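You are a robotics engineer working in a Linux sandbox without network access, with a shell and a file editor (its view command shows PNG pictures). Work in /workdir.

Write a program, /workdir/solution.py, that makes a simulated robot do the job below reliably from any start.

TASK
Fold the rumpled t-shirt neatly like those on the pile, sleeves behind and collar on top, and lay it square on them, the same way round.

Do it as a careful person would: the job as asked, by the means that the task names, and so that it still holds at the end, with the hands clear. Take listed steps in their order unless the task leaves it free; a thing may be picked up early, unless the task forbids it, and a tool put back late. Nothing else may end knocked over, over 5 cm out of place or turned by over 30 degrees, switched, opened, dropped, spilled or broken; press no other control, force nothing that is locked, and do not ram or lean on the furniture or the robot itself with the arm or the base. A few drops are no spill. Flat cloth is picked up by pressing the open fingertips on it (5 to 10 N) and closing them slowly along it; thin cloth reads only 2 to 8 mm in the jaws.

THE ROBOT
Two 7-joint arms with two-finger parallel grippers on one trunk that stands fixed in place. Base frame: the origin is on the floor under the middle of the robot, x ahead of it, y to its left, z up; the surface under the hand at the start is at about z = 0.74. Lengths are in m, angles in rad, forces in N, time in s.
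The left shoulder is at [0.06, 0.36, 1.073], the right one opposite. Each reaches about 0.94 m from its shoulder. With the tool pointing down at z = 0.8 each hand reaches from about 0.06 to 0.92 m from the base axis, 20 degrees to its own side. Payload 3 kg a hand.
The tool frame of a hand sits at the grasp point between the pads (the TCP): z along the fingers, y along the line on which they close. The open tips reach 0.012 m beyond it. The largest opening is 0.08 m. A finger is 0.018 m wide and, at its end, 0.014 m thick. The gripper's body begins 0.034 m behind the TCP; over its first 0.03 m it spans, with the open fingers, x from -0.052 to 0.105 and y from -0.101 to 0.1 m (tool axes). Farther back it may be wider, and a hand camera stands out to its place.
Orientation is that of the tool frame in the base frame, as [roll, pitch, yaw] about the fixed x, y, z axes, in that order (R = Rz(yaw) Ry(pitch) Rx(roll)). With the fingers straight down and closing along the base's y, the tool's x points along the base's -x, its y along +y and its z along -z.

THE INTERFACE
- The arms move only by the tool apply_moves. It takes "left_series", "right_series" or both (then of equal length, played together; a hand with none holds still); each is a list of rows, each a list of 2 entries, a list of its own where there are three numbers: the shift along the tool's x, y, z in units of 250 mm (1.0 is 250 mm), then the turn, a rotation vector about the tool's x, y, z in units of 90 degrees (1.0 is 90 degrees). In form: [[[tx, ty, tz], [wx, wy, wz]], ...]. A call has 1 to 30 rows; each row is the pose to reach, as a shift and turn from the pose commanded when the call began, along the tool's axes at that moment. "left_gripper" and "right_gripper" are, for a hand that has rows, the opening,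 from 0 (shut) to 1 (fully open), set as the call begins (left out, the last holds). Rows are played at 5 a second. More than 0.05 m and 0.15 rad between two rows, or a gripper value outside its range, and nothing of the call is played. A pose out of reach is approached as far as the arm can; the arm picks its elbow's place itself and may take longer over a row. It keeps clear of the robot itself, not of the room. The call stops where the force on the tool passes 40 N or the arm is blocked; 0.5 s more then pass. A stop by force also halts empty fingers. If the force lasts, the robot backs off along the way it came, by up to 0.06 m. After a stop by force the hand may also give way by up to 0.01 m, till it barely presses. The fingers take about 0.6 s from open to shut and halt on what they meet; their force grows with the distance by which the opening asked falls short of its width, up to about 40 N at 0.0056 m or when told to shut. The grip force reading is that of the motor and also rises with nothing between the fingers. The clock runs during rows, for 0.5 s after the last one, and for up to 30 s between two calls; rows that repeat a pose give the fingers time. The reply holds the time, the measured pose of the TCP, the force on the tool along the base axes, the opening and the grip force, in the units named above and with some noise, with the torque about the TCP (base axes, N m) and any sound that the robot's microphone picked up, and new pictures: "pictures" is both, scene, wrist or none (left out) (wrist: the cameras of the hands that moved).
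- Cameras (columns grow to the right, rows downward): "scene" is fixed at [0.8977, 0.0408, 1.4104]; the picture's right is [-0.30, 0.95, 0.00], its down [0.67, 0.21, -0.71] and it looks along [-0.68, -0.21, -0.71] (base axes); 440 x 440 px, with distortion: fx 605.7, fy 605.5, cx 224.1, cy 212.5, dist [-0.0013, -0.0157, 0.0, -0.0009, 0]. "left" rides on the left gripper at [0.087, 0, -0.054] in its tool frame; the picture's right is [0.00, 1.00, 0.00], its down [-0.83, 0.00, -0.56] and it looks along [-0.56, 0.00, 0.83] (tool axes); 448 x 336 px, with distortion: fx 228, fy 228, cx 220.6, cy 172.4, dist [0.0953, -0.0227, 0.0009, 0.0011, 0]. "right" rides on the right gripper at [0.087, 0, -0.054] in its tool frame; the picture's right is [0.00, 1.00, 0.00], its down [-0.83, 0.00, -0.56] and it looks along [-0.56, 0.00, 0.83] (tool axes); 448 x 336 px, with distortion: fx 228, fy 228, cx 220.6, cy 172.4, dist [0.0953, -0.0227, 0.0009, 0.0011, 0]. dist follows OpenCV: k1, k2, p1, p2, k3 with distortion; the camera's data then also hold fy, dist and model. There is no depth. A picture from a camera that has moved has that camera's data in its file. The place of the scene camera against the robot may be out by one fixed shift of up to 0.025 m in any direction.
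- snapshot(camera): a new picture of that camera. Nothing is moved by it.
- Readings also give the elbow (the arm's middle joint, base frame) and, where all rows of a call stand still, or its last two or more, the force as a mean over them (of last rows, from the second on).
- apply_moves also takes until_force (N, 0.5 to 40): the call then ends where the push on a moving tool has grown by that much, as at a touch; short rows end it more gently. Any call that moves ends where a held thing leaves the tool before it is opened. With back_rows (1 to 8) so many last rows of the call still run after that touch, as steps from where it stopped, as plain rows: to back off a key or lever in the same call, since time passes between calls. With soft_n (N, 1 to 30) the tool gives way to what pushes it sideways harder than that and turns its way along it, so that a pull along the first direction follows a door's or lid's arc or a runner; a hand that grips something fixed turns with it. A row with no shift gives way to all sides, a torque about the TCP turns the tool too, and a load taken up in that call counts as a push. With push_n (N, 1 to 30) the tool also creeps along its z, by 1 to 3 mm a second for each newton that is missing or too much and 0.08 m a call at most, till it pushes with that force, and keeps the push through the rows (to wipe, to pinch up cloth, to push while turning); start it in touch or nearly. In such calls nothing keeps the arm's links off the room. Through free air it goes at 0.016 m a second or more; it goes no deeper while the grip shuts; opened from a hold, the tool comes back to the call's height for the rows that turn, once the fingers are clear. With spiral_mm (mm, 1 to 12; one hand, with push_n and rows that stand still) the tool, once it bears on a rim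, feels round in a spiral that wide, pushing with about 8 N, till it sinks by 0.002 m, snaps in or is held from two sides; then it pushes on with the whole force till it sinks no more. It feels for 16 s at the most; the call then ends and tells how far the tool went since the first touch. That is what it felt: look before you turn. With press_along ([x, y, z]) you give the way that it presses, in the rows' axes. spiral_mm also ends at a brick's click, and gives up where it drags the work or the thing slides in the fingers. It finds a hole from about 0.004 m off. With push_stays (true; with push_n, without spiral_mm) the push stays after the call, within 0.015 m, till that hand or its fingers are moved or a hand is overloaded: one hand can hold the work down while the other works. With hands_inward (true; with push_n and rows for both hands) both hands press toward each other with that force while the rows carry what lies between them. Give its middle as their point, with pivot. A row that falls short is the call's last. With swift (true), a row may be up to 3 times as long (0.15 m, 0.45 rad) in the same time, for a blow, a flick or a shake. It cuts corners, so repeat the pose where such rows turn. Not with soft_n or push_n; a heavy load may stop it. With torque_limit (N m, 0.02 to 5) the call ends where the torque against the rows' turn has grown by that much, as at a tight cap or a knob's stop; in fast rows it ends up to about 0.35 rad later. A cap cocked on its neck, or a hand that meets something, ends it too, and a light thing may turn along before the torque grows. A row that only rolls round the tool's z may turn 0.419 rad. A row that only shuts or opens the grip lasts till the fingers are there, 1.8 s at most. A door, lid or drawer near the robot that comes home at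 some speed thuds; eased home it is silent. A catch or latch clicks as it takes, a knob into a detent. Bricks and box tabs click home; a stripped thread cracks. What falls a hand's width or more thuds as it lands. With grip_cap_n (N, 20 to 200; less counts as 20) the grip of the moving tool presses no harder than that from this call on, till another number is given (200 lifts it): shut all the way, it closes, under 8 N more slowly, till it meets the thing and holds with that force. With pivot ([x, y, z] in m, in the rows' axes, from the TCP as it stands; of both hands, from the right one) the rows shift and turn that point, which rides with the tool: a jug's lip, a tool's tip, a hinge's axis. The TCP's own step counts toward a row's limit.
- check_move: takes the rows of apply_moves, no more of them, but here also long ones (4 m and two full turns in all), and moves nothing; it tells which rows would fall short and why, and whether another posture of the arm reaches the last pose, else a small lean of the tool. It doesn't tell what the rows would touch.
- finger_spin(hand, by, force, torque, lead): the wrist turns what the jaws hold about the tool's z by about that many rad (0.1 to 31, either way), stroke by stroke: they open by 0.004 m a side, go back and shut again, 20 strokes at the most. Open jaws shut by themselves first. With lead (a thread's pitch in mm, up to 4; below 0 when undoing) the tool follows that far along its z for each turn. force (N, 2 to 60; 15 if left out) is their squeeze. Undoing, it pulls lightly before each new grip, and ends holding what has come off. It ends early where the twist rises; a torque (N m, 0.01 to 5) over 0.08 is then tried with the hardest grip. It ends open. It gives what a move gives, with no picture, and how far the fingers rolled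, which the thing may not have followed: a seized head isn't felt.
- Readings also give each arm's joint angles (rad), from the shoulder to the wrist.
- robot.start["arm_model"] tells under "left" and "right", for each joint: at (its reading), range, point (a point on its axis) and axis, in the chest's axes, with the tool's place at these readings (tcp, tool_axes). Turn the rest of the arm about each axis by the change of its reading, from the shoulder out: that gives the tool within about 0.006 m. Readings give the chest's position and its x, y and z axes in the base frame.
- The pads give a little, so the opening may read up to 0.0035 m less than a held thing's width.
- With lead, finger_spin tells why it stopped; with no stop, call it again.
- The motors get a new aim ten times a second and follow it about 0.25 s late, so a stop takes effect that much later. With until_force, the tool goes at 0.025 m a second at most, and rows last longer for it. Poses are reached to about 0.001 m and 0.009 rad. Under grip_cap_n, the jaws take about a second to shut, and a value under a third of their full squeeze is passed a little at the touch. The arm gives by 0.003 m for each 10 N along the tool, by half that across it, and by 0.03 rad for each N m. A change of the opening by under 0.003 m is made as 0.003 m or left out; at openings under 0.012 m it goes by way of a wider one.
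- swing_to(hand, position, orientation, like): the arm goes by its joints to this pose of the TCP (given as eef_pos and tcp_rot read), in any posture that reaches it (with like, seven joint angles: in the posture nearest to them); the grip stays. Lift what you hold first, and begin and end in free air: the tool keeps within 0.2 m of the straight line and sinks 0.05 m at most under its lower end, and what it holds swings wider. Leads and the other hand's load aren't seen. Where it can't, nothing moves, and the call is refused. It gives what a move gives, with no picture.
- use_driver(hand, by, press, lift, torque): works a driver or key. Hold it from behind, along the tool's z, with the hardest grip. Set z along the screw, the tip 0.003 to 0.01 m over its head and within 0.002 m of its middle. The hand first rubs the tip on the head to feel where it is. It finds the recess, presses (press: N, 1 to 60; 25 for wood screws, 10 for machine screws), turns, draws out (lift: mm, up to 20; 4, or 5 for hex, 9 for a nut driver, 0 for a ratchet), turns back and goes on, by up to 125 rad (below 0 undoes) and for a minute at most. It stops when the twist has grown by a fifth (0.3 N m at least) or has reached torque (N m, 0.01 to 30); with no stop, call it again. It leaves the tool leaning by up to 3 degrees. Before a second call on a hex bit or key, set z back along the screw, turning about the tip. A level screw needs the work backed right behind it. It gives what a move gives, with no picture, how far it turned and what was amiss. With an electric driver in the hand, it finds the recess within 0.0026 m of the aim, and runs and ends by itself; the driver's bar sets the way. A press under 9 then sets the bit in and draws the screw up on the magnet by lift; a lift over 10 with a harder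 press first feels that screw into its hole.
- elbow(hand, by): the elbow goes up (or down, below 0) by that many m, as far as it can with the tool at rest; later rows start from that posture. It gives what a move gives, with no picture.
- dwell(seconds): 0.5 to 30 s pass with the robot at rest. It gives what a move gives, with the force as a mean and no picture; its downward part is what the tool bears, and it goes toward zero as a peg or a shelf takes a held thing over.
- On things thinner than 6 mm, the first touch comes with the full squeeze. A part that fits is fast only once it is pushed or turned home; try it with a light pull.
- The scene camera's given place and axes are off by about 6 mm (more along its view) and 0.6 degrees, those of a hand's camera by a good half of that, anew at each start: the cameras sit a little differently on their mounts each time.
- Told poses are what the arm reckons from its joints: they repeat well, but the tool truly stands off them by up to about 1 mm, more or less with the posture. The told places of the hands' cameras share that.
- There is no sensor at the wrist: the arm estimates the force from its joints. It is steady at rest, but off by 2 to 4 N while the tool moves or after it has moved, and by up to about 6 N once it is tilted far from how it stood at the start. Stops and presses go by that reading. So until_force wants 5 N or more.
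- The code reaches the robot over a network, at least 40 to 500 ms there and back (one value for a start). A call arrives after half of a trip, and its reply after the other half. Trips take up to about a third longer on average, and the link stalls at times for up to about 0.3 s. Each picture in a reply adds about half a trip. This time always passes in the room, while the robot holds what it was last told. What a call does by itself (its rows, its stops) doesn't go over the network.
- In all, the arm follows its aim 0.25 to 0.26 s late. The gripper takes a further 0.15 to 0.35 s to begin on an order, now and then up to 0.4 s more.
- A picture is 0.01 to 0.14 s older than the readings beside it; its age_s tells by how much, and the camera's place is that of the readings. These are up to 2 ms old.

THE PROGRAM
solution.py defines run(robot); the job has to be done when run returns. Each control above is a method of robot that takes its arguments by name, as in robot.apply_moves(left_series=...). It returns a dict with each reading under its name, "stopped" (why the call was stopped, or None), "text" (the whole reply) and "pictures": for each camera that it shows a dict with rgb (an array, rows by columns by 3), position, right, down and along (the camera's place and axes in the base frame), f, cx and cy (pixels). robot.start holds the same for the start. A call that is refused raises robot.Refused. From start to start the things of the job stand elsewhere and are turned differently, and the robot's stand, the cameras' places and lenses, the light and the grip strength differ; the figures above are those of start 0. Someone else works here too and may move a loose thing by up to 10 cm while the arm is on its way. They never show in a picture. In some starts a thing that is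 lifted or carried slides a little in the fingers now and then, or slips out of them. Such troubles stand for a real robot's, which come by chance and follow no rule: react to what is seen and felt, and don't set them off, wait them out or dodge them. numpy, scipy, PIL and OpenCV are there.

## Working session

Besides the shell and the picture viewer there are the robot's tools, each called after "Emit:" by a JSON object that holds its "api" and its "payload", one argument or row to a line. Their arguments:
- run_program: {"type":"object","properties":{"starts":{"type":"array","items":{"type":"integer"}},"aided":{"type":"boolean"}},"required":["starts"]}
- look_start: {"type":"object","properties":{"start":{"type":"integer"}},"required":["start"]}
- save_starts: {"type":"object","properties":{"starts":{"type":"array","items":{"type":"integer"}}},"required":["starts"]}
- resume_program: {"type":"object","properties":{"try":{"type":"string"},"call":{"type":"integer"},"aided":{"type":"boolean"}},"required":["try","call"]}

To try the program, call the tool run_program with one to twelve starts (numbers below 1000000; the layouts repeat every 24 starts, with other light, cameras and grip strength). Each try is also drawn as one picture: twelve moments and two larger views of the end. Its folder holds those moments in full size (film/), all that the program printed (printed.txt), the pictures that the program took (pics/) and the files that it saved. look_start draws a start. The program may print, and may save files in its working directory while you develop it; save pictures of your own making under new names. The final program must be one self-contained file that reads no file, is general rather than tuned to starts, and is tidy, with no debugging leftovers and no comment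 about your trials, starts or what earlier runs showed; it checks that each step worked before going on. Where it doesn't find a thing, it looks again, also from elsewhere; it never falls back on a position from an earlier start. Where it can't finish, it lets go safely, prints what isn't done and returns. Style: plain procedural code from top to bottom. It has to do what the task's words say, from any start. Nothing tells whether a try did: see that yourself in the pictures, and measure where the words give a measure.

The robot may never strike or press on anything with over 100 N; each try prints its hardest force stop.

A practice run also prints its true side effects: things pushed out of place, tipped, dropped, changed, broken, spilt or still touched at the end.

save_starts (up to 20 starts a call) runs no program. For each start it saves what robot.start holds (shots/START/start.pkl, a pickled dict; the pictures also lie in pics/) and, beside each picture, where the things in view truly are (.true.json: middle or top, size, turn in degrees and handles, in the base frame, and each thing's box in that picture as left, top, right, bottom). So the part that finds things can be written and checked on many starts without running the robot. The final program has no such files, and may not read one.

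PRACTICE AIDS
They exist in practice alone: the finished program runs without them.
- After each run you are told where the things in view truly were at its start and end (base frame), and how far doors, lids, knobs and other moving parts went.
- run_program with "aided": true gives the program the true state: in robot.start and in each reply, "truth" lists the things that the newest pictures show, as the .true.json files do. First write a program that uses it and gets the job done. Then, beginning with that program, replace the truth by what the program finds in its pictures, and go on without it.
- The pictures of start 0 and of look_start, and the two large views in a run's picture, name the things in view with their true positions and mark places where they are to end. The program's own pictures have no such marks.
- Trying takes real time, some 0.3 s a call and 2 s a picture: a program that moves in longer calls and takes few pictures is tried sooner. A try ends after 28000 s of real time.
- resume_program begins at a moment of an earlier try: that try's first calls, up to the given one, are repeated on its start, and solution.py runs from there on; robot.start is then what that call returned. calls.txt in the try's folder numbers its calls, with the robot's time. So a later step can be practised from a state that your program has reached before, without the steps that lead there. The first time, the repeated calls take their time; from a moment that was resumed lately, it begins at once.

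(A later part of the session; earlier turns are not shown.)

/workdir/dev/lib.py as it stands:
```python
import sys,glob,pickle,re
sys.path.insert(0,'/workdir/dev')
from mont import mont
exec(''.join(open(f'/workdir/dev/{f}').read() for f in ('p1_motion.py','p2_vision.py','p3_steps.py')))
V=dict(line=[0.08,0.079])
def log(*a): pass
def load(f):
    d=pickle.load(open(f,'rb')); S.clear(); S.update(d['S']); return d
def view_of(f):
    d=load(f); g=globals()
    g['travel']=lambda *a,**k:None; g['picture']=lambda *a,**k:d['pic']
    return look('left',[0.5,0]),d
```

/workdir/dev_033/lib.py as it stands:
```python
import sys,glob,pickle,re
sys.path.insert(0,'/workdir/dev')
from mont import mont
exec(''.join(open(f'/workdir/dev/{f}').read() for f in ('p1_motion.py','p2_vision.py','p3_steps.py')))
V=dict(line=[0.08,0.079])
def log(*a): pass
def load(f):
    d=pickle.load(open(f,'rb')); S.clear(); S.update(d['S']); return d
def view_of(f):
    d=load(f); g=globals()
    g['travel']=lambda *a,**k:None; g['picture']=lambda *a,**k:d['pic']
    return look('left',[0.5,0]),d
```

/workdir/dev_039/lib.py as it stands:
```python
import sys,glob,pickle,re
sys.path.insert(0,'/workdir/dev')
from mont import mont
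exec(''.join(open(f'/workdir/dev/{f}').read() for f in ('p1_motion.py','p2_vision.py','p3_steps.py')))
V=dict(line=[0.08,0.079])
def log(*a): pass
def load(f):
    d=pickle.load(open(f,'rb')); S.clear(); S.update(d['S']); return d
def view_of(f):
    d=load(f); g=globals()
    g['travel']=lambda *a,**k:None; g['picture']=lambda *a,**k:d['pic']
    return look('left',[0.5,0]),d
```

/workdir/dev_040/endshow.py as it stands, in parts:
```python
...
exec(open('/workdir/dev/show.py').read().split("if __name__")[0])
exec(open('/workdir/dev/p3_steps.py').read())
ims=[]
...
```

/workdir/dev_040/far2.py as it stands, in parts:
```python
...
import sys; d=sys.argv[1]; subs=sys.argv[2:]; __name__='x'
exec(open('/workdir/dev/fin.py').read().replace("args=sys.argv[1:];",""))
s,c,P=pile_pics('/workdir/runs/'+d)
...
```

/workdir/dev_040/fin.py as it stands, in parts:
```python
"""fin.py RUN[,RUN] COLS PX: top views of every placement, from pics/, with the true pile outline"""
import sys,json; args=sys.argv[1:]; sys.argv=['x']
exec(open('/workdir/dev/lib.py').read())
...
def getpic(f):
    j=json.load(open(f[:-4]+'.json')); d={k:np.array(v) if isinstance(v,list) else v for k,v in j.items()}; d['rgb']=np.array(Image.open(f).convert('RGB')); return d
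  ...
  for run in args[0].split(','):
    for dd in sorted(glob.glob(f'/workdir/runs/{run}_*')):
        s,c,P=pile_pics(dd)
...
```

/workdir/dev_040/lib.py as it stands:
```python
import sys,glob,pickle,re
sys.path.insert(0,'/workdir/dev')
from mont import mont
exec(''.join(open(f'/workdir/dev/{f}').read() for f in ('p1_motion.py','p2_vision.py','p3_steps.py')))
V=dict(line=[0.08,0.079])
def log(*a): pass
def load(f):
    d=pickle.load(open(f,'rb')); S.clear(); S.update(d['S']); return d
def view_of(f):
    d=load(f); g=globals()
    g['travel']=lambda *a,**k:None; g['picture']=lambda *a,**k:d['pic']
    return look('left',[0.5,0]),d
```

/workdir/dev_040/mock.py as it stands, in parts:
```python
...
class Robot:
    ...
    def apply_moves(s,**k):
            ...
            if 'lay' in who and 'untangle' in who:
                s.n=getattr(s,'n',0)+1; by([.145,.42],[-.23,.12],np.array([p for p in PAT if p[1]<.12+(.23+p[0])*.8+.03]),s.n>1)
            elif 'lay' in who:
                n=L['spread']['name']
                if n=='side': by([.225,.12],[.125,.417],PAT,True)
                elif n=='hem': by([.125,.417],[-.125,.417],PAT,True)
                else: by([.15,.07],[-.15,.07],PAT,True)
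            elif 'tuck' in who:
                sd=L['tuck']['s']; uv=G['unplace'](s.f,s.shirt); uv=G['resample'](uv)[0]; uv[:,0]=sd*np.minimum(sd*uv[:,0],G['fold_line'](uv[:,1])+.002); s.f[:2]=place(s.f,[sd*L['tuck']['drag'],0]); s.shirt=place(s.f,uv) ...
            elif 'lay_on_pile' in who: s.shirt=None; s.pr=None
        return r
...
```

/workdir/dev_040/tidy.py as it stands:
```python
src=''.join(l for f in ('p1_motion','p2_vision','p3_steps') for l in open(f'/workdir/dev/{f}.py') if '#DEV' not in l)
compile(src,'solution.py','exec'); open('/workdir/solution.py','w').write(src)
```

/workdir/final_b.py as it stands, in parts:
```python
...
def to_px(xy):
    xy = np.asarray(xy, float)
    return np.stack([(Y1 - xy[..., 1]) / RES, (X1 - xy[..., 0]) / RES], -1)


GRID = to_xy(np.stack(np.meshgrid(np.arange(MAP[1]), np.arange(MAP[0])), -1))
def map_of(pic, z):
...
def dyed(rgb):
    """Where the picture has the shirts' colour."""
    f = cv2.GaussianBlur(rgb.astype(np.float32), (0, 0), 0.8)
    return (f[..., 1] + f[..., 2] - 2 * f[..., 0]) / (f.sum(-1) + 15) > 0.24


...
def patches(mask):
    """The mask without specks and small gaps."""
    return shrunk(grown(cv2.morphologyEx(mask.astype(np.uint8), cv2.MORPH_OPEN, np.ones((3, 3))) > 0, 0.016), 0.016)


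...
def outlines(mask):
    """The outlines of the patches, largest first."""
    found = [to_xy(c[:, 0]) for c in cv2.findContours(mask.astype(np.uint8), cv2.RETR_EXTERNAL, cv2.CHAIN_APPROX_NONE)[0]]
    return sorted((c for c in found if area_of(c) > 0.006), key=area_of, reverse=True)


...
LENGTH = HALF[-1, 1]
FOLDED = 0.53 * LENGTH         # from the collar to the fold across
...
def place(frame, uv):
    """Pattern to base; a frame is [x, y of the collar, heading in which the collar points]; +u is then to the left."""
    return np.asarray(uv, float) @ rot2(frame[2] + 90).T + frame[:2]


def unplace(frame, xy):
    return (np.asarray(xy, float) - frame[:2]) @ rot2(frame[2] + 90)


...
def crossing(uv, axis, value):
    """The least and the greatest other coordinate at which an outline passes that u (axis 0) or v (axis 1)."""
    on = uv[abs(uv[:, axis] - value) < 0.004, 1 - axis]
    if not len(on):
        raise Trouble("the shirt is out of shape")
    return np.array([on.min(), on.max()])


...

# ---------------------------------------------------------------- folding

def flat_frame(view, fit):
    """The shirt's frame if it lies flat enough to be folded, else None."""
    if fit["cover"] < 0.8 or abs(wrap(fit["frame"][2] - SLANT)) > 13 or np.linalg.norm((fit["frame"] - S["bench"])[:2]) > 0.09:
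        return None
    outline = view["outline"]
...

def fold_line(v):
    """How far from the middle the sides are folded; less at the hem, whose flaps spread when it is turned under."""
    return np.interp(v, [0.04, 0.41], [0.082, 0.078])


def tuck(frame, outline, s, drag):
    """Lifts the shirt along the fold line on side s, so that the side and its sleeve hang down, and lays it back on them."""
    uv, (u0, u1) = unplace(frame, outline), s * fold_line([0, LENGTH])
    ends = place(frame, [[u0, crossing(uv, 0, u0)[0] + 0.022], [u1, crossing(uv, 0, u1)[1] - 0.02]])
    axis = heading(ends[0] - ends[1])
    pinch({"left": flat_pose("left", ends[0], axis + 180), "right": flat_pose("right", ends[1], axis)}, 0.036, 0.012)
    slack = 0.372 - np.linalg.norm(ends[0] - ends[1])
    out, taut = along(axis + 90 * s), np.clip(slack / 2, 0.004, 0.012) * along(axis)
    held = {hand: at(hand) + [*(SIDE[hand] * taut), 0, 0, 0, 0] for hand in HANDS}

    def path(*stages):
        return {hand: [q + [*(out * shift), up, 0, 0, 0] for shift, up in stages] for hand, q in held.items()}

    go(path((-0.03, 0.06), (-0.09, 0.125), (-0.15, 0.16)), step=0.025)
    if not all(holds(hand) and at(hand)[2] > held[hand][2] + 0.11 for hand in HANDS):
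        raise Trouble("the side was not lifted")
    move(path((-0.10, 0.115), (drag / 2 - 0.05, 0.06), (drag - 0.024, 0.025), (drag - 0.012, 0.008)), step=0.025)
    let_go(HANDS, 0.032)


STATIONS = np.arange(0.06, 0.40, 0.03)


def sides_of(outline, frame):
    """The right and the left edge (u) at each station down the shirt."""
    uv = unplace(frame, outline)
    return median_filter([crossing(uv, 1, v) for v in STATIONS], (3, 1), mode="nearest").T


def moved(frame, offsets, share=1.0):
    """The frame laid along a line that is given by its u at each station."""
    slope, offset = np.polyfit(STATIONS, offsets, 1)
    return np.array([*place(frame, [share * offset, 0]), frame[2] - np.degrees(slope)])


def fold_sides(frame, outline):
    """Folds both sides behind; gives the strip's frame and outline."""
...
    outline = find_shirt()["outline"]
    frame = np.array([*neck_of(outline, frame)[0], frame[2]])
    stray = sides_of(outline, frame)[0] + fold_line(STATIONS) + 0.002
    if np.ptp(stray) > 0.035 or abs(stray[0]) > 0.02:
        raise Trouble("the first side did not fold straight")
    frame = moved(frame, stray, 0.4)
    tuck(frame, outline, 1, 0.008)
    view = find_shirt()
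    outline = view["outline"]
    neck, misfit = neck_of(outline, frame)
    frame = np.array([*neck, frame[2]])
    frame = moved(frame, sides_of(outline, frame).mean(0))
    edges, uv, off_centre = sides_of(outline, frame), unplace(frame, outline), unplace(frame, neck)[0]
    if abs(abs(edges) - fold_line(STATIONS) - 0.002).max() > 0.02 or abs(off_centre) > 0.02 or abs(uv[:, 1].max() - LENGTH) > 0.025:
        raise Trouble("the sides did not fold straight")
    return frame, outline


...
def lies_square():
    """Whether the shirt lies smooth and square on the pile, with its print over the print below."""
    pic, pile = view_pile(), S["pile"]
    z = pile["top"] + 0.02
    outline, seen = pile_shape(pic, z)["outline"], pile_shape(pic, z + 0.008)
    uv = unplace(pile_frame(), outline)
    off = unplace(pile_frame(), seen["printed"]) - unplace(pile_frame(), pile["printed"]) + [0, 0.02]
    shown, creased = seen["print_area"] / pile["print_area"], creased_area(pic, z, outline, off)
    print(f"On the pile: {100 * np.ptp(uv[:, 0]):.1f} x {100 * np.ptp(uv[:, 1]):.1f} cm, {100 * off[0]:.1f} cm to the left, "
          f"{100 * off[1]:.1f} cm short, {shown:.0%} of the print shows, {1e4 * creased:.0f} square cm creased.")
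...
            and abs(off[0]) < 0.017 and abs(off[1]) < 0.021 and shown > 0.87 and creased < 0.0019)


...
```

```bash
cd /workdir; cp -r dev dev_045; python3 - <<'E'
p='/workdir/dev/p3_steps.py'; s=open(p).read()
def rep(a,b):
    global s
    assert s.count(a)==1,a; s=s.replace(a,b)
rep('''def fold_line(v):
    """How far from the middle the sides are folded; less at the hem, whose flaps spread when it is turned under."""
    return np.interp(v, [0.04, 0.41], [0.082, 0.078])


''','')
rep('''# ---------------------------------------------------------------- folding
''','''# ---------------------------------------------------------------- folding

CREASE = 0.084                 # the sides are folded this far from the middle
STATIONS = np.arange(0.06, 0.40, 0.03)

''')
rep('''STATIONS = np.arange(0.06, 0.40, 0.03)


def sides_of''','def sides_of')
rep('''    """Lifts the shirt along the fold line on side s, so''','''    """Lifts the shirt along the crease on side s, so''')
rep('''    uv, (u0, u1) = unplace(frame, outline), s * fold_line([0, LENGTH])
    ends = place(frame, [[u0, crossing(uv, 0, u0)[0] + 0.022], [u1, crossing(uv, 0, u1)[1] - 0.02]])
''','''    ends = place(frame, [[s * CREASE, v] for v in crossing(unplace(frame, outline), 0, s * CREASE) + [0.022, -0.02]])
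''')
rep("tuck(moved(frame, 0 * STATIONS - 0.002), outline, -1, 0.02)","tuck(np.array([*place(frame, [-0.002, 0]), frame[2]]), outline, -1, 0.02)")
rep("[0] + fold_line(STATIONS) + 0.002","[0] + CREASE + 0.002")
rep("abs(abs(edges) - fold_line(STATIONS) - 0.002).max() > 0.02","abs(abs(edges) - CREASE).max() > 0.02")
rep('''    return (abs(uv[:, 0]).max() < 0.111 and np.ptp(uv[:, 0]) < 0.206 and -0.015 < uv[:, 1].min() and abs(uv[:, 1].max() - FOLDED) < 0.016
            and abs(off[0]) < 0.017 and abs(off[1]) < 0.021 and shown > 0.87 and creased < 0.0019)''',
'''    return (abs(uv[:, 0]).max() < 0.111 and 0.168 < np.ptp(uv[:, 0]) < 0.206 and -0.015 < uv[:, 1].min()
            and abs(uv[:, 1].max() - FOLDED) < 0.016 and abs(off[0]) < 0.017 and abs(off[1]) < 0.021 and shown > 0.87 and creased < 0.0019)''')
open(p,'w').write(s)
p='/workdir/dev/mock.py'; s=open(p).read()
rep("G['fold_line'](uv[:,1])+.002","G['CREASE']+.002"); open(p,'w').write(s)
E
python3 dev/tidy.py; python3 dev/mock.py 1,4,11,17,18; diff final_b.py solution.py
```

```text
1 t 295 ['Untangling the shirt', 'Turning the shirt face up', 'Laying the shirt out by it', 'Folding the shirt', 'On the pile: 16.0 x 19.0 c', 'Not done: the shirt lies f']
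4 t 271 ['Untangling the shirt', 'Turning the shirt face up', 'Laying the shirt out by it', 'Folding the shirt', 'On the pile: 16.0 x 18.8 c', 'Not done: the shirt lies f']
11 t 272 ['Untangling the shirt', 'Turning the shirt face up', 'Laying the shirt out by it', 'Folding the shirt', 'On the pile: 16.0 x 19.2 c', 'Not done: the shirt lies f']
17 t 297 ['Untangling the shirt', 'Turning the shirt face up', 'Laying the shirt out by it', 'Folding the shirt', 'On the pile: 16.0 x 19.0 c', 'Not done: the shirt lies f']
18 t 298 ['Untangling the shirt', 'Turning the shirt face up', 'Laying the shirt out by it', 'Folding the shirt', 'On the pile: 16.0 x 19.0 c', 'Not done: the shirt lies f']
766a767,770
> CREASE = 0.084                 # the sides are folded this far from the middle
> STATIONS = np.arange(0.06, 0.40, 0.03)
> 
> 
786,790d789
< def fold_line(v):
<     """How far from the middle the sides are folded; less at the hem, whose flaps spread when it is turned under."""
<     return np.interp(v, [0.04, 0.41], [0.082, 0.078])
< 
< 
792,794c791,792
<     """Lifts the shirt along the fold line on side s, so that the side and its sleeve hang down, and lays it back on them."""
<     uv, (u0, u1) = unplace(frame, outline), s * fold_line([0, LENGTH])
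<     ends = place(frame, [[u0, crossing(uv, 0, u0)[0] + 0.022], [u1, crossing(uv, 0, u1)[1] - 0.02]])
---
>     """Lifts the shirt along the crease on side s, so that the side and its sleeve hang down, and lays it back on them."""
>     ends = place(frame, [[s * CREASE, v] for v in crossing(unplace(frame, outline), 0, s * CREASE) + [0.022, -0.02]])
811,813d808
< STATIONS = np.arange(0.06, 0.40, 0.03)
< 
< 
828c823
<     tuck(moved(frame, 0 * STATIONS - 0.002), outline, -1, 0.02)
---
>     tuck(np.array([*place(frame, [-0.002, 0]), frame[2]]), outline, -1, 0.02)
831c826
<     stray = sides_of(outline, frame)[0] + fold_line(STATIONS) + 0.002
---
>     stray = sides_of(outline, frame)[0] + CREASE + 0.002
842c837
<     if abs(abs(edges) - fold_line(STATIONS) - 0.002).max() > 0.02 or abs(off_centre) > 0.02 or abs(uv[:, 1].max() - LENGTH) > 0.025:
---
>     if abs(abs(edges) - CREASE).max() > 0.02 or abs(off_centre) > 0.02 or abs(uv[:, 1].max() - LENGTH) > 0.025:
899,900c894,895
<     return (abs(uv[:, 0]).max() < 0.111 and np.ptp(uv[:, 0]) < 0.206 and -0.015 < uv[:, 1].min() and abs(uv[:, 1].max() - FOLDED) < 0.016
<             and abs(off[0]) < 0.017 and abs(off[1]) < 0.021 and shown > 0.87 and creased < 0.0019)
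---
>     return (abs(uv[:, 0]).max() < 0.111 and 0.168 < np.ptp(uv[:, 0]) < 0.206 and -0.015 < uv[:, 1].min()
>             and abs(uv[:, 1].max() - FOLDED) < 0.016 and abs(off[0]) < 0.017 and abs(off[1]) < 0.021 and shown > 0.87 and creased < 0.0019)
```

Emit:
{"api": "run_program", "payload": {
  "starts": [264,265,266,267,268,269,270,271,272,273,274,275]
}}

```text
start 264: the program ran to its end; ended at 433 s after 160 calls; force stops 0; side effects: none; picture: runs/046_start264/film.png
truly, at the start (base frame, m): teal t-shirt middle [0.524, -0.056, 0.77], its own corners (two of the hem, then the upper outer ends) [[0.49, -0.042, 0.741], [0.503, 0.015, 0.742], [0.482, -0.021, 0.763], [0.558, -0.059, 0.741]], the middle of its top edge [0.561, 0.005, 0.742], 20% lying open; folded teal t-shirt middle [0.487, -0.442, 0.792], turned -90.0 degrees; folded teal t-shirt middle [0.5, -0.443, 0.771], turned -89.0 degrees; folded teal t-shirt middle [0.491, -0.44, 0.75], turned -91.0 degrees
truly, at the end (base frame, m): teal t-shirt middle [0.47, -0.442, 0.819], its own corners (two of the hem, then the upper outer ends) [[0.531, -0.441, 0.806], [0.522, -0.469, 0.804], [0.526, -0.431, 0.815], [0.539, -0.462, 0.824]], the middle of its top edge [0.585, -0.437, 0.809], 27% lying open; folded teal t-shirt middle [0.487, -0.442, 0.792], turned -90.0 degrees; folded teal t-shirt middle [0.5, -0.443, 0.771], turned -89.0 degrees; folded teal t-shirt middle [0.491, -0.44, 0.75], turned -91.0 degrees
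Untangling the shirt
Turning the shirt face up
Laying the shirt out by its hem
Laying the shirt out by its shoulders
Folding the shirt
On the pile: 18.7 x 22.6 cm, 0.3 cm to the left, 0.4 cm short, 97% of the print shows, 14 square cm creased.
The shirt lies folded on the pile.

start 265: the program ran to its end; ended at 299 s after 105 calls; force stops 0; side effects: none; picture: runs/046_start265/film.png
truly, at the start (base frame, m): teal t-shirt middle [0.63, 0.047, 0.77], its own corners (two of the hem, then the upper outer ends) [[0.593, 0.047, 0.741], [0.585, 0.105, 0.742], [0.578, 0.064, 0.763], [0.662, 0.057, 0.741]], the middle of its top edge [0.642, 0.118, 0.743], 21% lying open; folded teal t-shirt middle [0.587, -0.442, 0.792], turned -90.0 degrees; folded teal t-shirt middle [0.6, -0.443, 0.771], turned -89.0 degrees; folded teal t-shirt middle [0.591, -0.44, 0.75], turned -91.0 degrees
truly, at the end (base frame, m): teal t-shirt middle [0.566, -0.433, 0.819], its own corners (two of the hem, then the upper outer ends) [[0.62, -0.396, 0.806], [0.647, -0.466, 0.813], [0.602, -0.398, 0.813], [0.637, -0.438, 0.823]], the middle of its top edge [0.665, -0.433, 0.804], 28% lying open; folded teal t-shirt middle [0.587, -0.442, 0.792], turned -90.0 degrees; folded teal t-shirt middle [0.6, -0.443, 0.771], turned -89.0 degrees
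Untangling the shirt
Laying the shirt out by its shoulders
Folding the shirt
On the pile: 18.8 x 22.4 cm, -0.0 cm to the left, 0.9 cm short, 98% of the print shows, 7 square cm creased.
The shirt lies folded on the pile.

start 266: the program ran to its end; ended at 1118 s after 414 calls; force stops 1, the hardest at 40 N; side effects: none; picture: runs/046_start266/film.png
truly, at the start (base frame, m): teal t-shirt middle [0.656, 0.012, 0.77], its own corners (two of the hem, then the upper outer ends) [[0.62, 0.008, 0.741], [0.604, 0.065, 0.742], [0.603, 0.023, 0.763], [0.687, 0.027, 0.741]], the middle of its top edge [0.66, 0.084, 0.743], 21% lying open; folded teal t-shirt middle [0.587, -0.442, 0.792], turned -90.0 degrees; folded teal t-shirt middle [0.6, -0.443, 0.771], turned -89.0 degrees; folded teal t-shirt middle [0.591, -0.44, 0.75], turned -91.0 degrees
truly, at the end (base frame, m): teal t-shirt middle [0.575, -0.428, 0.822], its own corners (two of the hem, then the upper outer ends) [[0.65, -0.355, 0.808], [0.634, -0.456, 0.809], [0.606, -0.414, 0.808], [0.65, -0.43, 0.812]], the middle of its top edge [0.688, -0.432, 0.819], 26% lying open; folded teal t-shirt middle [0.587, -0.442, 0.792], turned -90.0 degrees; folded teal t-shirt middle [0.6, -0.443, 0.771], turned -89.0 degrees
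Untangling the shirt
Laying the shirt out by its shoulders
Folding the shirt
On the pile: 19.0 x 22.4 cm, 0.9 cm to the left, -0.1 cm short, 94% of the print shows, 31 square cm creased.
Untangling the shirt
Laying the shirt out by its shoulders
Folding the shirt
On the pile: 18.6 x 22.0 cm, 0.7 cm to the left, 0.1 cm short, 96% of the print shows, 23 square cm creased.
Untangling the shirt
Turning the shirt face up
Turning the shirt face up
Turning the shirt face up
Untangling the shirt
Turning the shirt face up
Laying the shirt out by its shoulders
Folding the shirt
On the pile: 19.2 x 21.8 cm, 0.9 cm to the left, 0.3 cm short, 85% of the print shows, 21 square cm creased.
Not done: the shirt lies folded on the pile, but not quite neatly.

start 267: the program ran to its end; ended at 338 s after 138 calls; force stops 0; side effects: none; picture: runs/046_start267/film.png
truly, at the start (base frame, m): teal t-shirt middle [0.593, 0.082, 0.77], its own corners (two of the hem, then the upper outer ends) [[0.561, 0.1, 0.741], [0.581, 0.155, 0.742], [0.556, 0.122, 0.763], [0.626, 0.075, 0.741]], the middle of its top edge [0.638, 0.138, 0.743], 21% lying open; folded teal t-shirt middle [0.487, -0.342, 0.792], turned -90.0 degrees; folded teal t-shirt middle [0.5, -0.343, 0.771], turned -89.0 degrees; folded teal t-shirt middle [0.491, -0.34, 0.75], turned -91.0 degrees
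truly, at the end (base frame, m): teal t-shirt middle [0.48, -0.341, 0.818], its own corners (two of the hem, then the upper outer ends) [[0.574, -0.28, 0.814], [0.553, -0.381, 0.82], [0.541, -0.339, 0.811], [0.532, -0.372, 0.833]], the middle of its top edge [0.589, -0.335, 0.804], 28% lying open; folded teal t-shirt middle [0.487, -0.342, 0.792], turned -90.0 degrees; folded teal t-shirt middle [0.5, -0.343, 0.771], turned -89.0 degrees; folded teal t-shirt middle [0.491, -0.34, 0.75], turned -91.0 degrees
Untangling the shirt
Turning the shirt face up
Laying the shirt out by its shoulders
Folding the shirt
On the pile: 19.0 x 22.0 cm, -0.1 cm to the left, -0.3 cm short, 93% of the print shows, 12 square cm creased.
The shirt lies folded on the pile.

start 268: the program ran to its end; ended at 740 s after 298 calls; force stops 1, the hardest at 40 N; side effects: none; picture: runs/046_start268/film.png
truly, at the start (base frame, m): teal t-shirt middle [0.529, 0.201, 0.77], its own corners (two of the hem, then the upper outer ends) [[0.492, 0.204, 0.741], [0.487, 0.262, 0.742], [0.478, 0.221, 0.763], [0.562, 0.21, 0.741]], the middle of its top edge [0.545, 0.271, 0.743], 21% lying open; folded teal t-shirt middle [0.437, -0.242, 0.792], turned -90.0 degrees; folded teal t-shirt middle [0.45, -0.243, 0.771], turned -89.0 degrees; folded teal t-shirt middle [0.441, -0.24, 0.75], turned -91.0 degrees
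truly, at the end (base frame, m): teal t-shirt middle [0.427, -0.238, 0.818], its own corners (two of the hem, then the upper outer ends) [[0.486, -0.201, 0.824], [0.51, -0.247, 0.812], [0.48, -0.21, 0.827], [0.487, -0.279, 0.828]], the middle of its top edge [0.536, -0.244, 0.804], 27% lying open; folded teal t-shirt middle [0.437, -0.242, 0.792], turned -90.0 degrees; folded teal t-shirt middle [0.45, -0.243, 0.771], turned -89.0 degrees; folded teal t-shirt middle [0.441, -0.24, 0.75], turned -91.0 degrees
Untangling the shirt
Turning the shirt face up
Turning the shirt face up
Untangling the shirt
Untangling the shirt
Untangling the shirt
Untangling the shirt
Untangling the shirt
Turning the shirt face up
Laying the shirt out by its shoulders
Folding the shirt
On the pile: 18.2 x 22.2 cm, -0.6 cm to the left, 0.0 cm short, 97% of the print shows, 7 square cm creased.
The shirt lies folded on the pile.

start 269: the program ran to its end; ended at 333 s after 125 calls; force stops 0; side effects: none; picture: runs/046_start269/film.png
truly, at the start (base frame, m): teal t-shirt middle [0.623, 0.12, 0.77], its own corners (two of the hem, then the upper outer ends) [[0.588, 0.13, 0.741], [0.595, 0.189, 0.742], [0.578, 0.151, 0.763], [0.657, 0.121, 0.741]], the middle of its top edge [0.654, 0.185, 0.743], 21% lying open; folded teal t-shirt middle [0.537, -0.292, 0.792], turned -90.0 degrees; folded teal t-shirt middle [0.55, -0.293, 0.771], turned -89.0 degrees; folded teal t-shirt middle [0.541, -0.29, 0.75], turned -91.0 degrees
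truly, at the end (base frame, m): teal t-shirt middle [0.53, -0.298, 0.82], its own corners (two of the hem, then the upper outer ends) [[0.582, -0.281, 0.821], [0.595, -0.307, 0.807], [0.579, -0.242, 0.813], [0.581, -0.352, 0.825]], the middle of its top edge [0.644, -0.301, 0.804], 26% lying open; folded teal t-shirt middle [0.537, -0.292, 0.792], turned -90.0 degrees; folded teal t-shirt middle [0.55, -0.293, 0.771], turned -89.0 degrees; folded teal t-shirt middle [0.541, -0.29, 0.75], turned -91.0 degrees
Untangling the shirt
Turning the shirt face up
Laying the shirt out by its hem
Laying the shirt out by its shoulders
Folding the shirt
On the pile: 17.5 x 21.7 cm, -1.4 cm to the left, -0.5 cm short, 92% of the print shows, 8 square cm creased.
The shirt lies folded on the pile.

start 270: the program ran to its end; ended at 407 s after 149 calls; force stops 0; side effects: none; picture: runs/046_start270/film.png
truly, at the start (base frame, m): teal t-shirt middle [0.577, 0.275, 0.77], its own corners (two of the hem, then the upper outer ends) [[0.548, 0.298, 0.741], [0.577, 0.349, 0.742], [0.546, 0.32, 0.763], [0.609, 0.264, 0.741]], the middle of its top edge [0.63, 0.324, 0.743], 21% lying open; folded teal t-shirt middle [0.537, -0.192, 0.792], turned -90.0 degrees; folded teal t-shirt middle [0.55, -0.193, 0.771], turned -89.0 degrees; folded teal t-shirt middle [0.541, -0.19, 0.75], turned -91.0 degrees
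truly, at the end (base frame, m): teal t-shirt middle [0.521, -0.189, 0.817], its own corners (two of the hem, then the upper outer ends) [[0.59, -0.128, 0.819], [0.6, -0.213, 0.817], [0.566, -0.173, 0.813], [0.589, -0.183, 0.818]], the middle of its top edge [0.635, -0.189, 0.807], 29% lying open; folded teal t-shirt middle [0.537, -0.192, 0.792], turned -90.0 degrees
Untangling the shirt
Turning the shirt face up
Laying the shirt out by its shoulders
Folding the shirt
On the pile: 18.8 x 22.2 cm, -0.6 cm to the left, 0.6 cm short, 95% of the print shows, 10 square cm creased.
The shirt lies folded on the pile.

start 271: the program ran to its end; ended at 279 s after 104 calls; force stops 0; side effects: none; picture: runs/046_start271/film.png
truly, at the start (base frame, m): teal t-shirt middle [0.565, -0.057, 0.77], its own corners (two of the hem, then the upper outer ends) [[0.529, -0.053, 0.741], [0.525, 0.006, 0.742], [0.515, -0.035, 0.763], [0.598, -0.049, 0.741]], the middle of its top edge [0.584, 0.013, 0.743], 21% lying open; folded teal t-shirt middle [0.487, -0.442, 0.792], turned -90.0 degrees; folded teal t-shirt middle [0.5, -0.443, 0.771], turned -89.0 degrees; folded teal t-shirt middle [0.491, -0.44, 0.75], turned -91.0 degrees
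truly, at the end (base frame, m): teal t-shirt middle [0.47, -0.444, 0.819], its own corners (two of the hem, then the upper outer ends) [[0.545, -0.421, 0.807], [0.535, -0.498, 0.805], [0.545, -0.448, 0.81], [0.528, -0.486, 0.826]], the middle of its top edge [0.578, -0.43, 0.804], 27% lying open; folded teal t-shirt middle [0.487, -0.442, 0.792], turned -90.0 degrees; folded teal t-shirt middle [0.5, -0.443, 0.771], turned -89.0 degrees; folded teal t-shirt middle [0.491, -0.44, 0.75], turned -91.0 degrees
Untangling the shirt
Laying the shirt out by its shoulders
Folding the shirt
On the pile: 19.7 x 21.7 cm, 1.3 cm to the left, 0.6 cm short, 91% of the print shows, 13 square cm creased.
The shirt lies folded on the pile.

start 272: the program ran to its end; ended at 499 s after 186 calls; force stops 0; side effects: none; picture: runs/046_start272/film.png
truly, at the start (base frame, m): teal t-shirt middle [0.534, 0.105, 0.77], its own corners (two of the hem, then the upper outer ends) [[0.499, 0.116, 0.741], [0.507, 0.174, 0.742], [0.489, 0.136, 0.763], [0.568, 0.105, 0.741]], the middle of its top edge [0.566, 0.169, 0.742], 21% lying open; folded teal t-shirt middle [0.437, -0.292, 0.792], turned -90.0 degrees; folded teal t-shirt middle [0.45, -0.293, 0.771], turned -89.0 degrees; folded teal t-shirt middle [0.441, -0.29, 0.75], turned -91.0 degrees
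truly, at the end (base frame, m): teal t-shirt middle [0.424, -0.303, 0.819], its own corners (two of the hem, then the upper outer ends) [[0.484, -0.272, 0.81], [0.488, -0.328, 0.81], [0.497, -0.276, 0.816], [0.481, -0.334, 0.827]], the middle of its top edge [0.543, -0.292, 0.812], 28% lying open; folded teal t-shirt middle [0.437, -0.292, 0.792], turned -90.0 degrees; folded teal t-shirt middle [0.45, -0.293, 0.771], turned -89.0 degrees; folded teal t-shirt middle [0.441, -0.29, 0.75], turned -91.0 degrees
Untangling the shirt
Turning the shirt face up
Turning the shirt face up
Laying the shirt out by its hem
Laying the shirt out by its shoulders
Laying the shirt out by its hem
Folding the shirt
On the pile: 18.3 x 22.9 cm, -1.1 cm to the left, 0.1 cm short, 101% of the print shows, 7 square cm creased.
The shirt lies folded on the pile.

start 273: the program ran to its end; ended at 428 s after 174 calls; force stops 0; side effects: none; picture: runs/046_start273/film.png
truly, at the start (base frame, m): teal t-shirt middle [0.537, 0.244, 0.77], its own corners (two of the hem, then the upper outer ends) [[0.501, 0.25, 0.741], [0.501, 0.309, 0.742], [0.488, 0.269, 0.763], [0.571, 0.25, 0.741]], the middle of its top edge [0.56, 0.313, 0.743], 21% lying open; folded teal t-shirt middle [0.537, -0.192, 0.792], turned -90.0 degrees; folded teal t-shirt middle [0.55, -0.193, 0.771], turned -89.0 degrees; folded teal t-shirt middle [0.541, -0.19, 0.75], turned -91.0 degrees
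truly, at the end (base frame, m): teal t-shirt middle [0.52, -0.184, 0.818], its own corners (two of the hem, then the upper outer ends) [[0.581, -0.166, 0.809], [0.584, -0.216, 0.81], [0.574, -0.148, 0.817], [0.6, -0.195, 0.814]], the middle of its top edge [0.637, -0.178, 0.811], 28% lying open
Untangling the shirt
Laying the shirt out by its shoulders
Untangling the shirt
Turning the shirt face up
Turning the shirt face up
Laying the shirt out by its shoulders
Folding the shirt
On the pile: 19.2 x 22.6 cm, 0.3 cm to the left, 0.6 cm short, 93% of the print shows, 14 square cm creased.
The shirt lies folded on the pile.

start 274: the program ran to its end; ended at 292 s after 118 calls; force stops 2, the hardest at 40 N; side effects: none; picture: runs/046_start274/film.png
truly, at the start (base frame, m): teal t-shirt middle [0.648, 0.15, 0.77], its own corners (two of the hem, then the upper outer ends) [[0.616, 0.168, 0.741], [0.636, 0.223, 0.742], [0.611, 0.19, 0.763], [0.681, 0.143, 0.741]], the middle of its top edge [0.693, 0.206, 0.742], 21% lying open; folded teal t-shirt middle [0.537, -0.292, 0.792], turned -90.0 degrees; folded teal t-shirt middle [0.55, -0.293, 0.771], turned -89.0 degrees; folded teal t-shirt middle [0.541, -0.29, 0.75], turned -91.0 degrees
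truly, at the end (base frame, m): teal t-shirt middle [0.517, -0.296, 0.822], its own corners (two of the hem, then the upper outer ends) [[0.564, -0.271, 0.804], [0.56, -0.311, 0.819], [0.571, -0.277, 0.804], [0.573, -0.33, 0.82]], the middle of its top edge [0.634, -0.295, 0.812], 26% lying open; folded teal t-shirt middle [0.537, -0.292, 0.792], turned -90.0 degrees; folded teal t-shirt middle [0.55, -0.293, 0.771], turned -89.0 degrees; folded teal t-shirt middle [0.541, -0.29, 0.75], turned -91.0 degrees
Untangling the shirt
Turning the shirt face up
Laying the shirt out by its shoulders
Folding the shirt
On the pile: 19.0 x 22.4 cm, 0.5 cm to the left, 0.6 cm short, 92% of the print shows, 13 square cm creased.
The shirt lies folded on the pile.

start 275: the program ran to its end; ended at 342 s after 136 calls; force stops 0; side effects: none; picture: runs/046_start275/film.png
truly, at the start (base frame, m): teal t-shirt middle [0.544, 0.29, 0.77], its own corners (two of the hem, then the upper outer ends) [[0.511, 0.304, 0.741], [0.525, 0.361, 0.742], [0.503, 0.326, 0.763], [0.578, 0.286, 0.741]], the middle of its top edge [0.583, 0.35, 0.743], 21% lying open; folded teal t-shirt middle [0.437, -0.192, 0.792], turned -90.0 degrees; folded teal t-shirt middle [0.45, -0.193, 0.771], turned -89.0 degrees; folded teal t-shirt middle [0.441, -0.19, 0.75], turned -91.0 degrees
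truly, at the end (base frame, m): teal t-shirt middle [0.428, -0.195, 0.817], its own corners (two of the hem, then the upper outer ends) [[0.486, -0.151, 0.81], [0.508, -0.252, 0.812], [0.473, -0.165, 0.818], [0.49, -0.214, 0.819]], the middle of its top edge [0.544, -0.193, 0.807], 28% lying open; folded teal t-shirt middle [0.437, -0.192, 0.792], turned -90.0 degrees; folded teal t-shirt middle [0.45, -0.193, 0.771], turned -89.0 degrees
Untangling the shirt
Turning the shirt face up
Turning the shirt face up
Laying the shirt out by its shoulders
Folding the shirt
On the pile: 19.2 x 22.0 cm, -1.2 cm to the left, -0.3 cm short, 90% of the print shows, 12 square cm creased.
The shirt lies folded on the pile.
```

```bash
cd /workdir; cp solution.py final_c.py; python3 dev/meas.py 046; python3 dev/fin.py 046 5 380
```

```text
264 195   -91   -87   -85    86    90    96     3     9   235     5     6   176   174   164   180 fill 0.88 pile 0.92
265 134   -86   -82   -80    93    99   102    -0    17   241    -5    -4   177   177   170   178 fill 0.89 pile 0.92
266 134   -90   -86   -86    88    95   100     9     9   233     6     9   162   161   164   180 fill 0.86 pile 0.92
266 244   -84   -82   -81    87    97   102     7    11   231    13     6   166   165   172   180 fill 0.88 pile 0.92
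266 469   -84   -82   -80    90   101   108     9    15   233    12     4   169   171   170   180 fill 0.87 pile 0.92
267 169   -95   -93   -83    82    88    95    -1     9   229    13     4   175   175   182   178 fill 0.87 pile 0.92
268 345   -88   -86   -83    81    88    94    -6    11   231    -7    -3   170   172   168   180 fill 0.90 pile 0.92
269 156   -94   -87   -82    77    80    81   -14    10   227    -8    -3   165   166   165   177 fill 0.91 pile 0.91
270 183   -89   -87   -86    88    91   100    -6    16   236    -0    -2   173   180   187   174 fill 0.90 pile 0.92
271 132  -103   -97   -82    81    89    94    13    19   236    13    11   173   171   175   178 fill 0.86 pile 0.91
272 227  -101   -99   -95    78    81    82   -11     7   236     5    -0   175   174   178   180 fill 0.89 pile 0.92
273 212   -89   -83   -80    84    99   103     3    11   237     6     1   171   163   157   179 fill 0.86 pile 0.91
274 147  -100   -90   -81    84    86    90     5    17   239     4     6   166   168   166   180 fill 0.87 pile 0.92
275 169   -97   -93   -86    78    85    97   -13     8   229    -2    -6   178   168   166   177 fill 0.85 pile 0.91
          Rmax  Rmed  Rbot  Lbot  Lmed  Lmax print  vmin  vmax  neck sprnt  wtop  wmid  whem pileW
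mean      -92   -88   -84    84    91    96    -0    12   234     4     2   171   170   170   179
std         6     5     4     5     7     7     8     4     4     7     5     5     5     8     2
```

View /workdir/tmp/m.png

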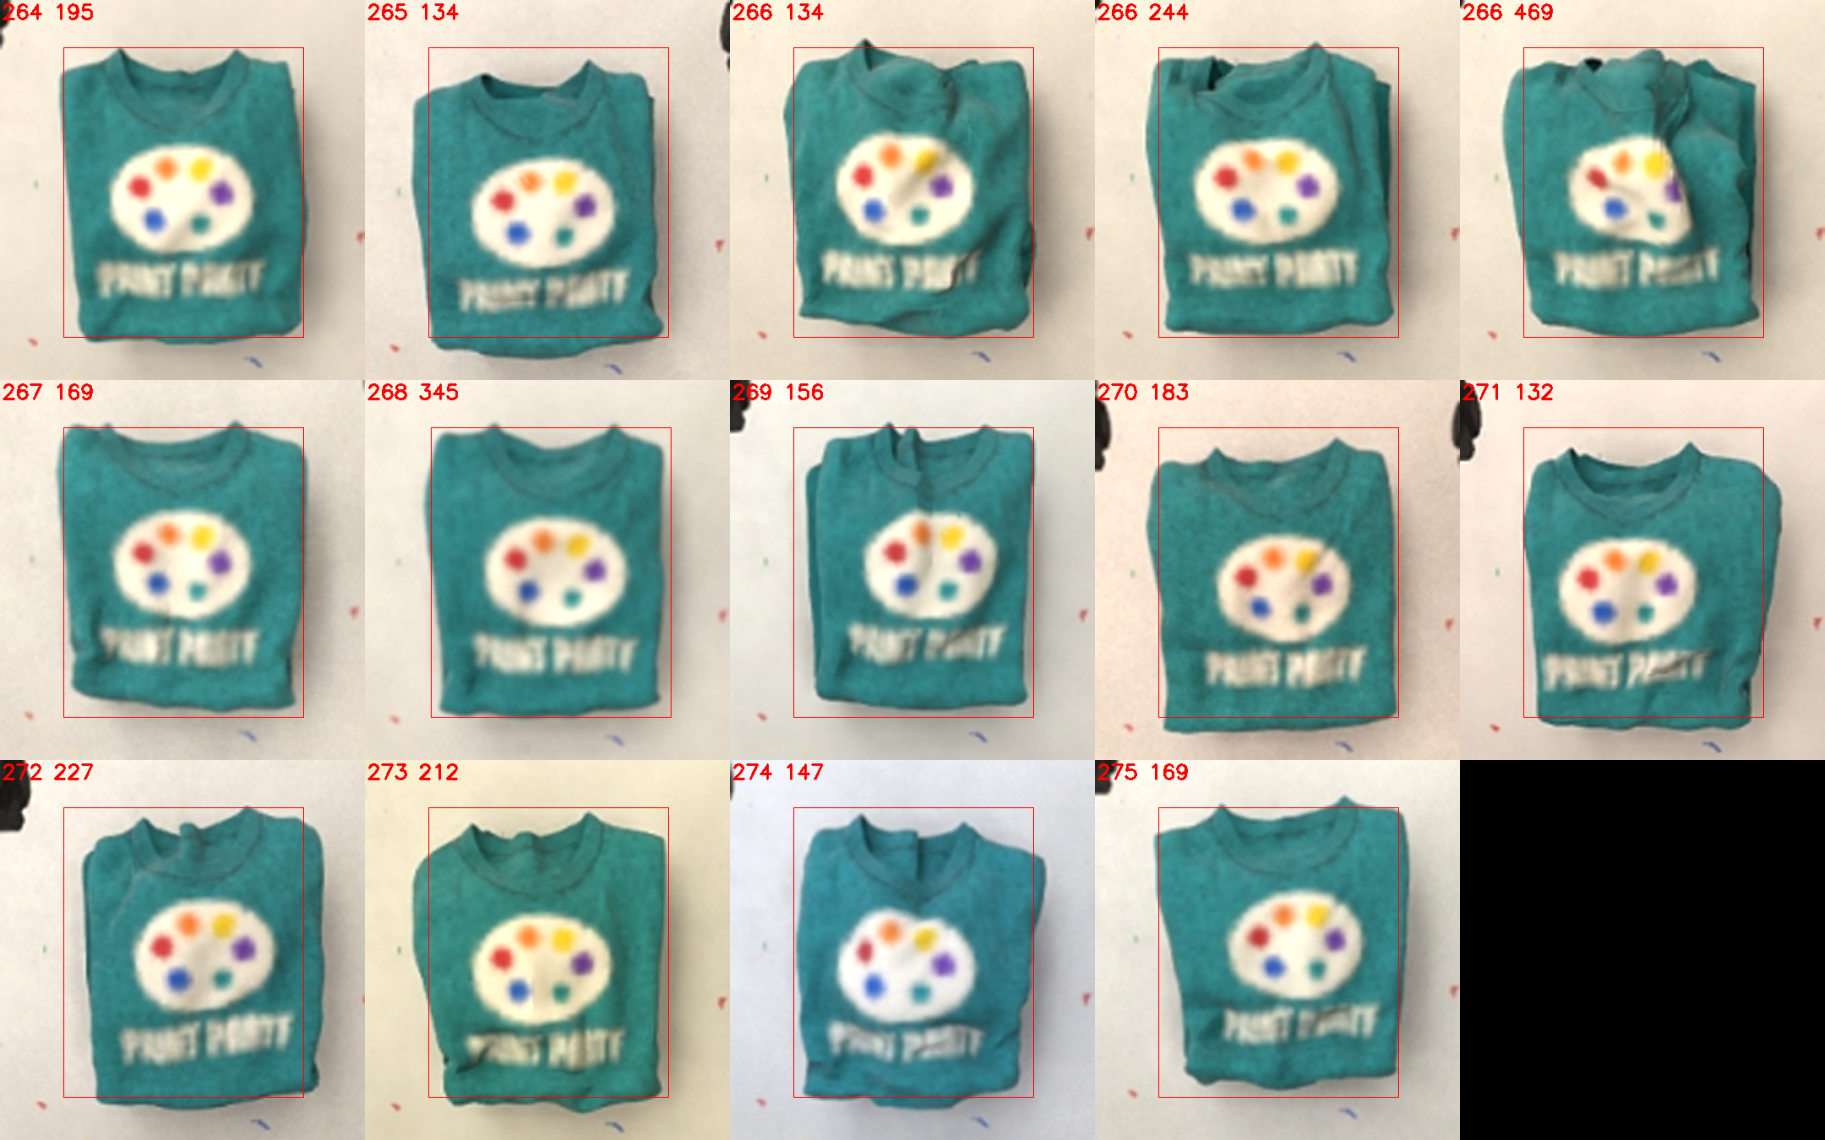

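```bash
cd /workdir; for d in runs/040_start251 runs/04[1-4]_* runs/045_start263 runs/046_start266 runs/046_start271; do echo $d $(stat -c '%w | %y' $d/printed.txt | cut -c12-19,49-57) $(stat -c '%y' $d/solution.py | cut -c12-19); done; stat -c '%y %n' dev/far2.py dev/fin2.py dev/meas.py final_a.py; grep -n snapshot runs/046_start266/calls.txt | head -16; ls runs/046_start266/pics | grep png
```

```text
runs/040_start251 09:27:37 10:32:18 09:27:36
runs/041_start245 10:49:21 11:13:21 10:49:20
runs/042_start245 11:14:48 11:18:55 11:14:48
runs/043_start245 11:20:21 11:24:32 11:20:20
runs/044_start245 11:26:25 11:30:07 11:26:24
runs/045_start263 11:36:00 12:35:53 11:35:59
runs/046_start266 12:42:14 14:43:04 12:42:14
runs/046_start271 12:41:40 13:16:25 12:41:39
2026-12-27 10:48:08.957608688 +0000 dev/far2.py
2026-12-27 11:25:54.217983709 +0000 dev/fin2.py
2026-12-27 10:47:07.000355081 +0000 dev/meas.py
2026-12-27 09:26:52.273849261 +0000 final_a.py
2:2 2.8 s snapshot
8:8 14.2 s snapshot
15:15 27.6 s snapshot
24:24 51.7 s snapshot
33:33 79.3 s snapshot
42:42 101.9 s snapshot
53:53 131.8 s snapshot
65:65 165.8 s snapshot
75:75 196.8 s snapshot
86:86 231.4 s snapshot
88:88 235.4 s snapshot
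102:102 281.6 s snapshot
122:122 331.0 s snapshot
132:132 356.8 s snapshot
141:141 380.6 s snapshot
151:151 409.5 s snapshot
000_left.png
000_right.png
000_scene.png
002_right.png
010_right.png
020_left.png
032_left.png
045_right.png
057_left.png
072_left.png
087_left.png
100_left.png
114_left.png
116_right.png
134_right.png
156_left.png
168_right.png
178_left.png
189_left.png
203_left.png
214_left.png
225_left.png
227_right.png
244_right.png
266_left.png
277_left.png
288_right.png
299_left.png
309_left.png
320_right.png
331_left.png
341_left.png
352_left.png
362_left.png
373_left.png
385_right.png
396_left.png
406_left.png
417_left.png
430_left.png
440_left.png
451_left.png
453_right.png
469_right.png
```

```bash
cd /workdir; python3 - <<'E'
import sys; __name__='x'
exec(open('/workdir/dev/fin.py').read().replace("args=sys.argv[1:];",""))
ims=[]
for f in ['046_start266/pics/114_left','046_start266/pics/225_left','046_start266/pics/451_left','046_start265/pics/114_left']+[sorted(glob.glob(f'/workdir/runs/046_start{s}/pics/*_left.png'))[-1][14:-4] for s in (269,272,273,274)]:
    try: p=getpic('/workdir/runs/'+f+'.png')
    except Exception as e: print(e); continue
    top=map_of(p,0.746); o=outlines(patches(dyed(top)&(GRID[...,1]>-0.05-(0.2 if '266' in f or '265' in f else 0.1))))[0]; cc=to_px(o.mean(0)).astype(int)
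    im=cv2.resize(top[max(cc[1]-130,0):cc[1]+130,cc[0]-90:cc[0]+90],None,fx=2.3,fy=2.3,interpolation=cv2.INTER_CUBIC)
    im=np.clip(im*(235/max(np.percentile(im,85),60)),0,255).astype(np.uint8)[:,:,::-1].copy()
    cv2.putText(im,f[9:12],(2,22),0,0.8,(0,0,255),2); ims.append(im)
H=min(i.shape[0] for i in ims); ims=[i[:H] for i in ims]
cv2.imwrite('/workdir/tmp/m.png',np.vstack([np.hstack(ims[:4]),np.hstack(ims[4:8])]) if len(ims)==8 else np.hstack(ims))
E
```

```text
[Errno 2] No such file or directory: '/workdir/runs/046_start265/pics/114_left.json'
```

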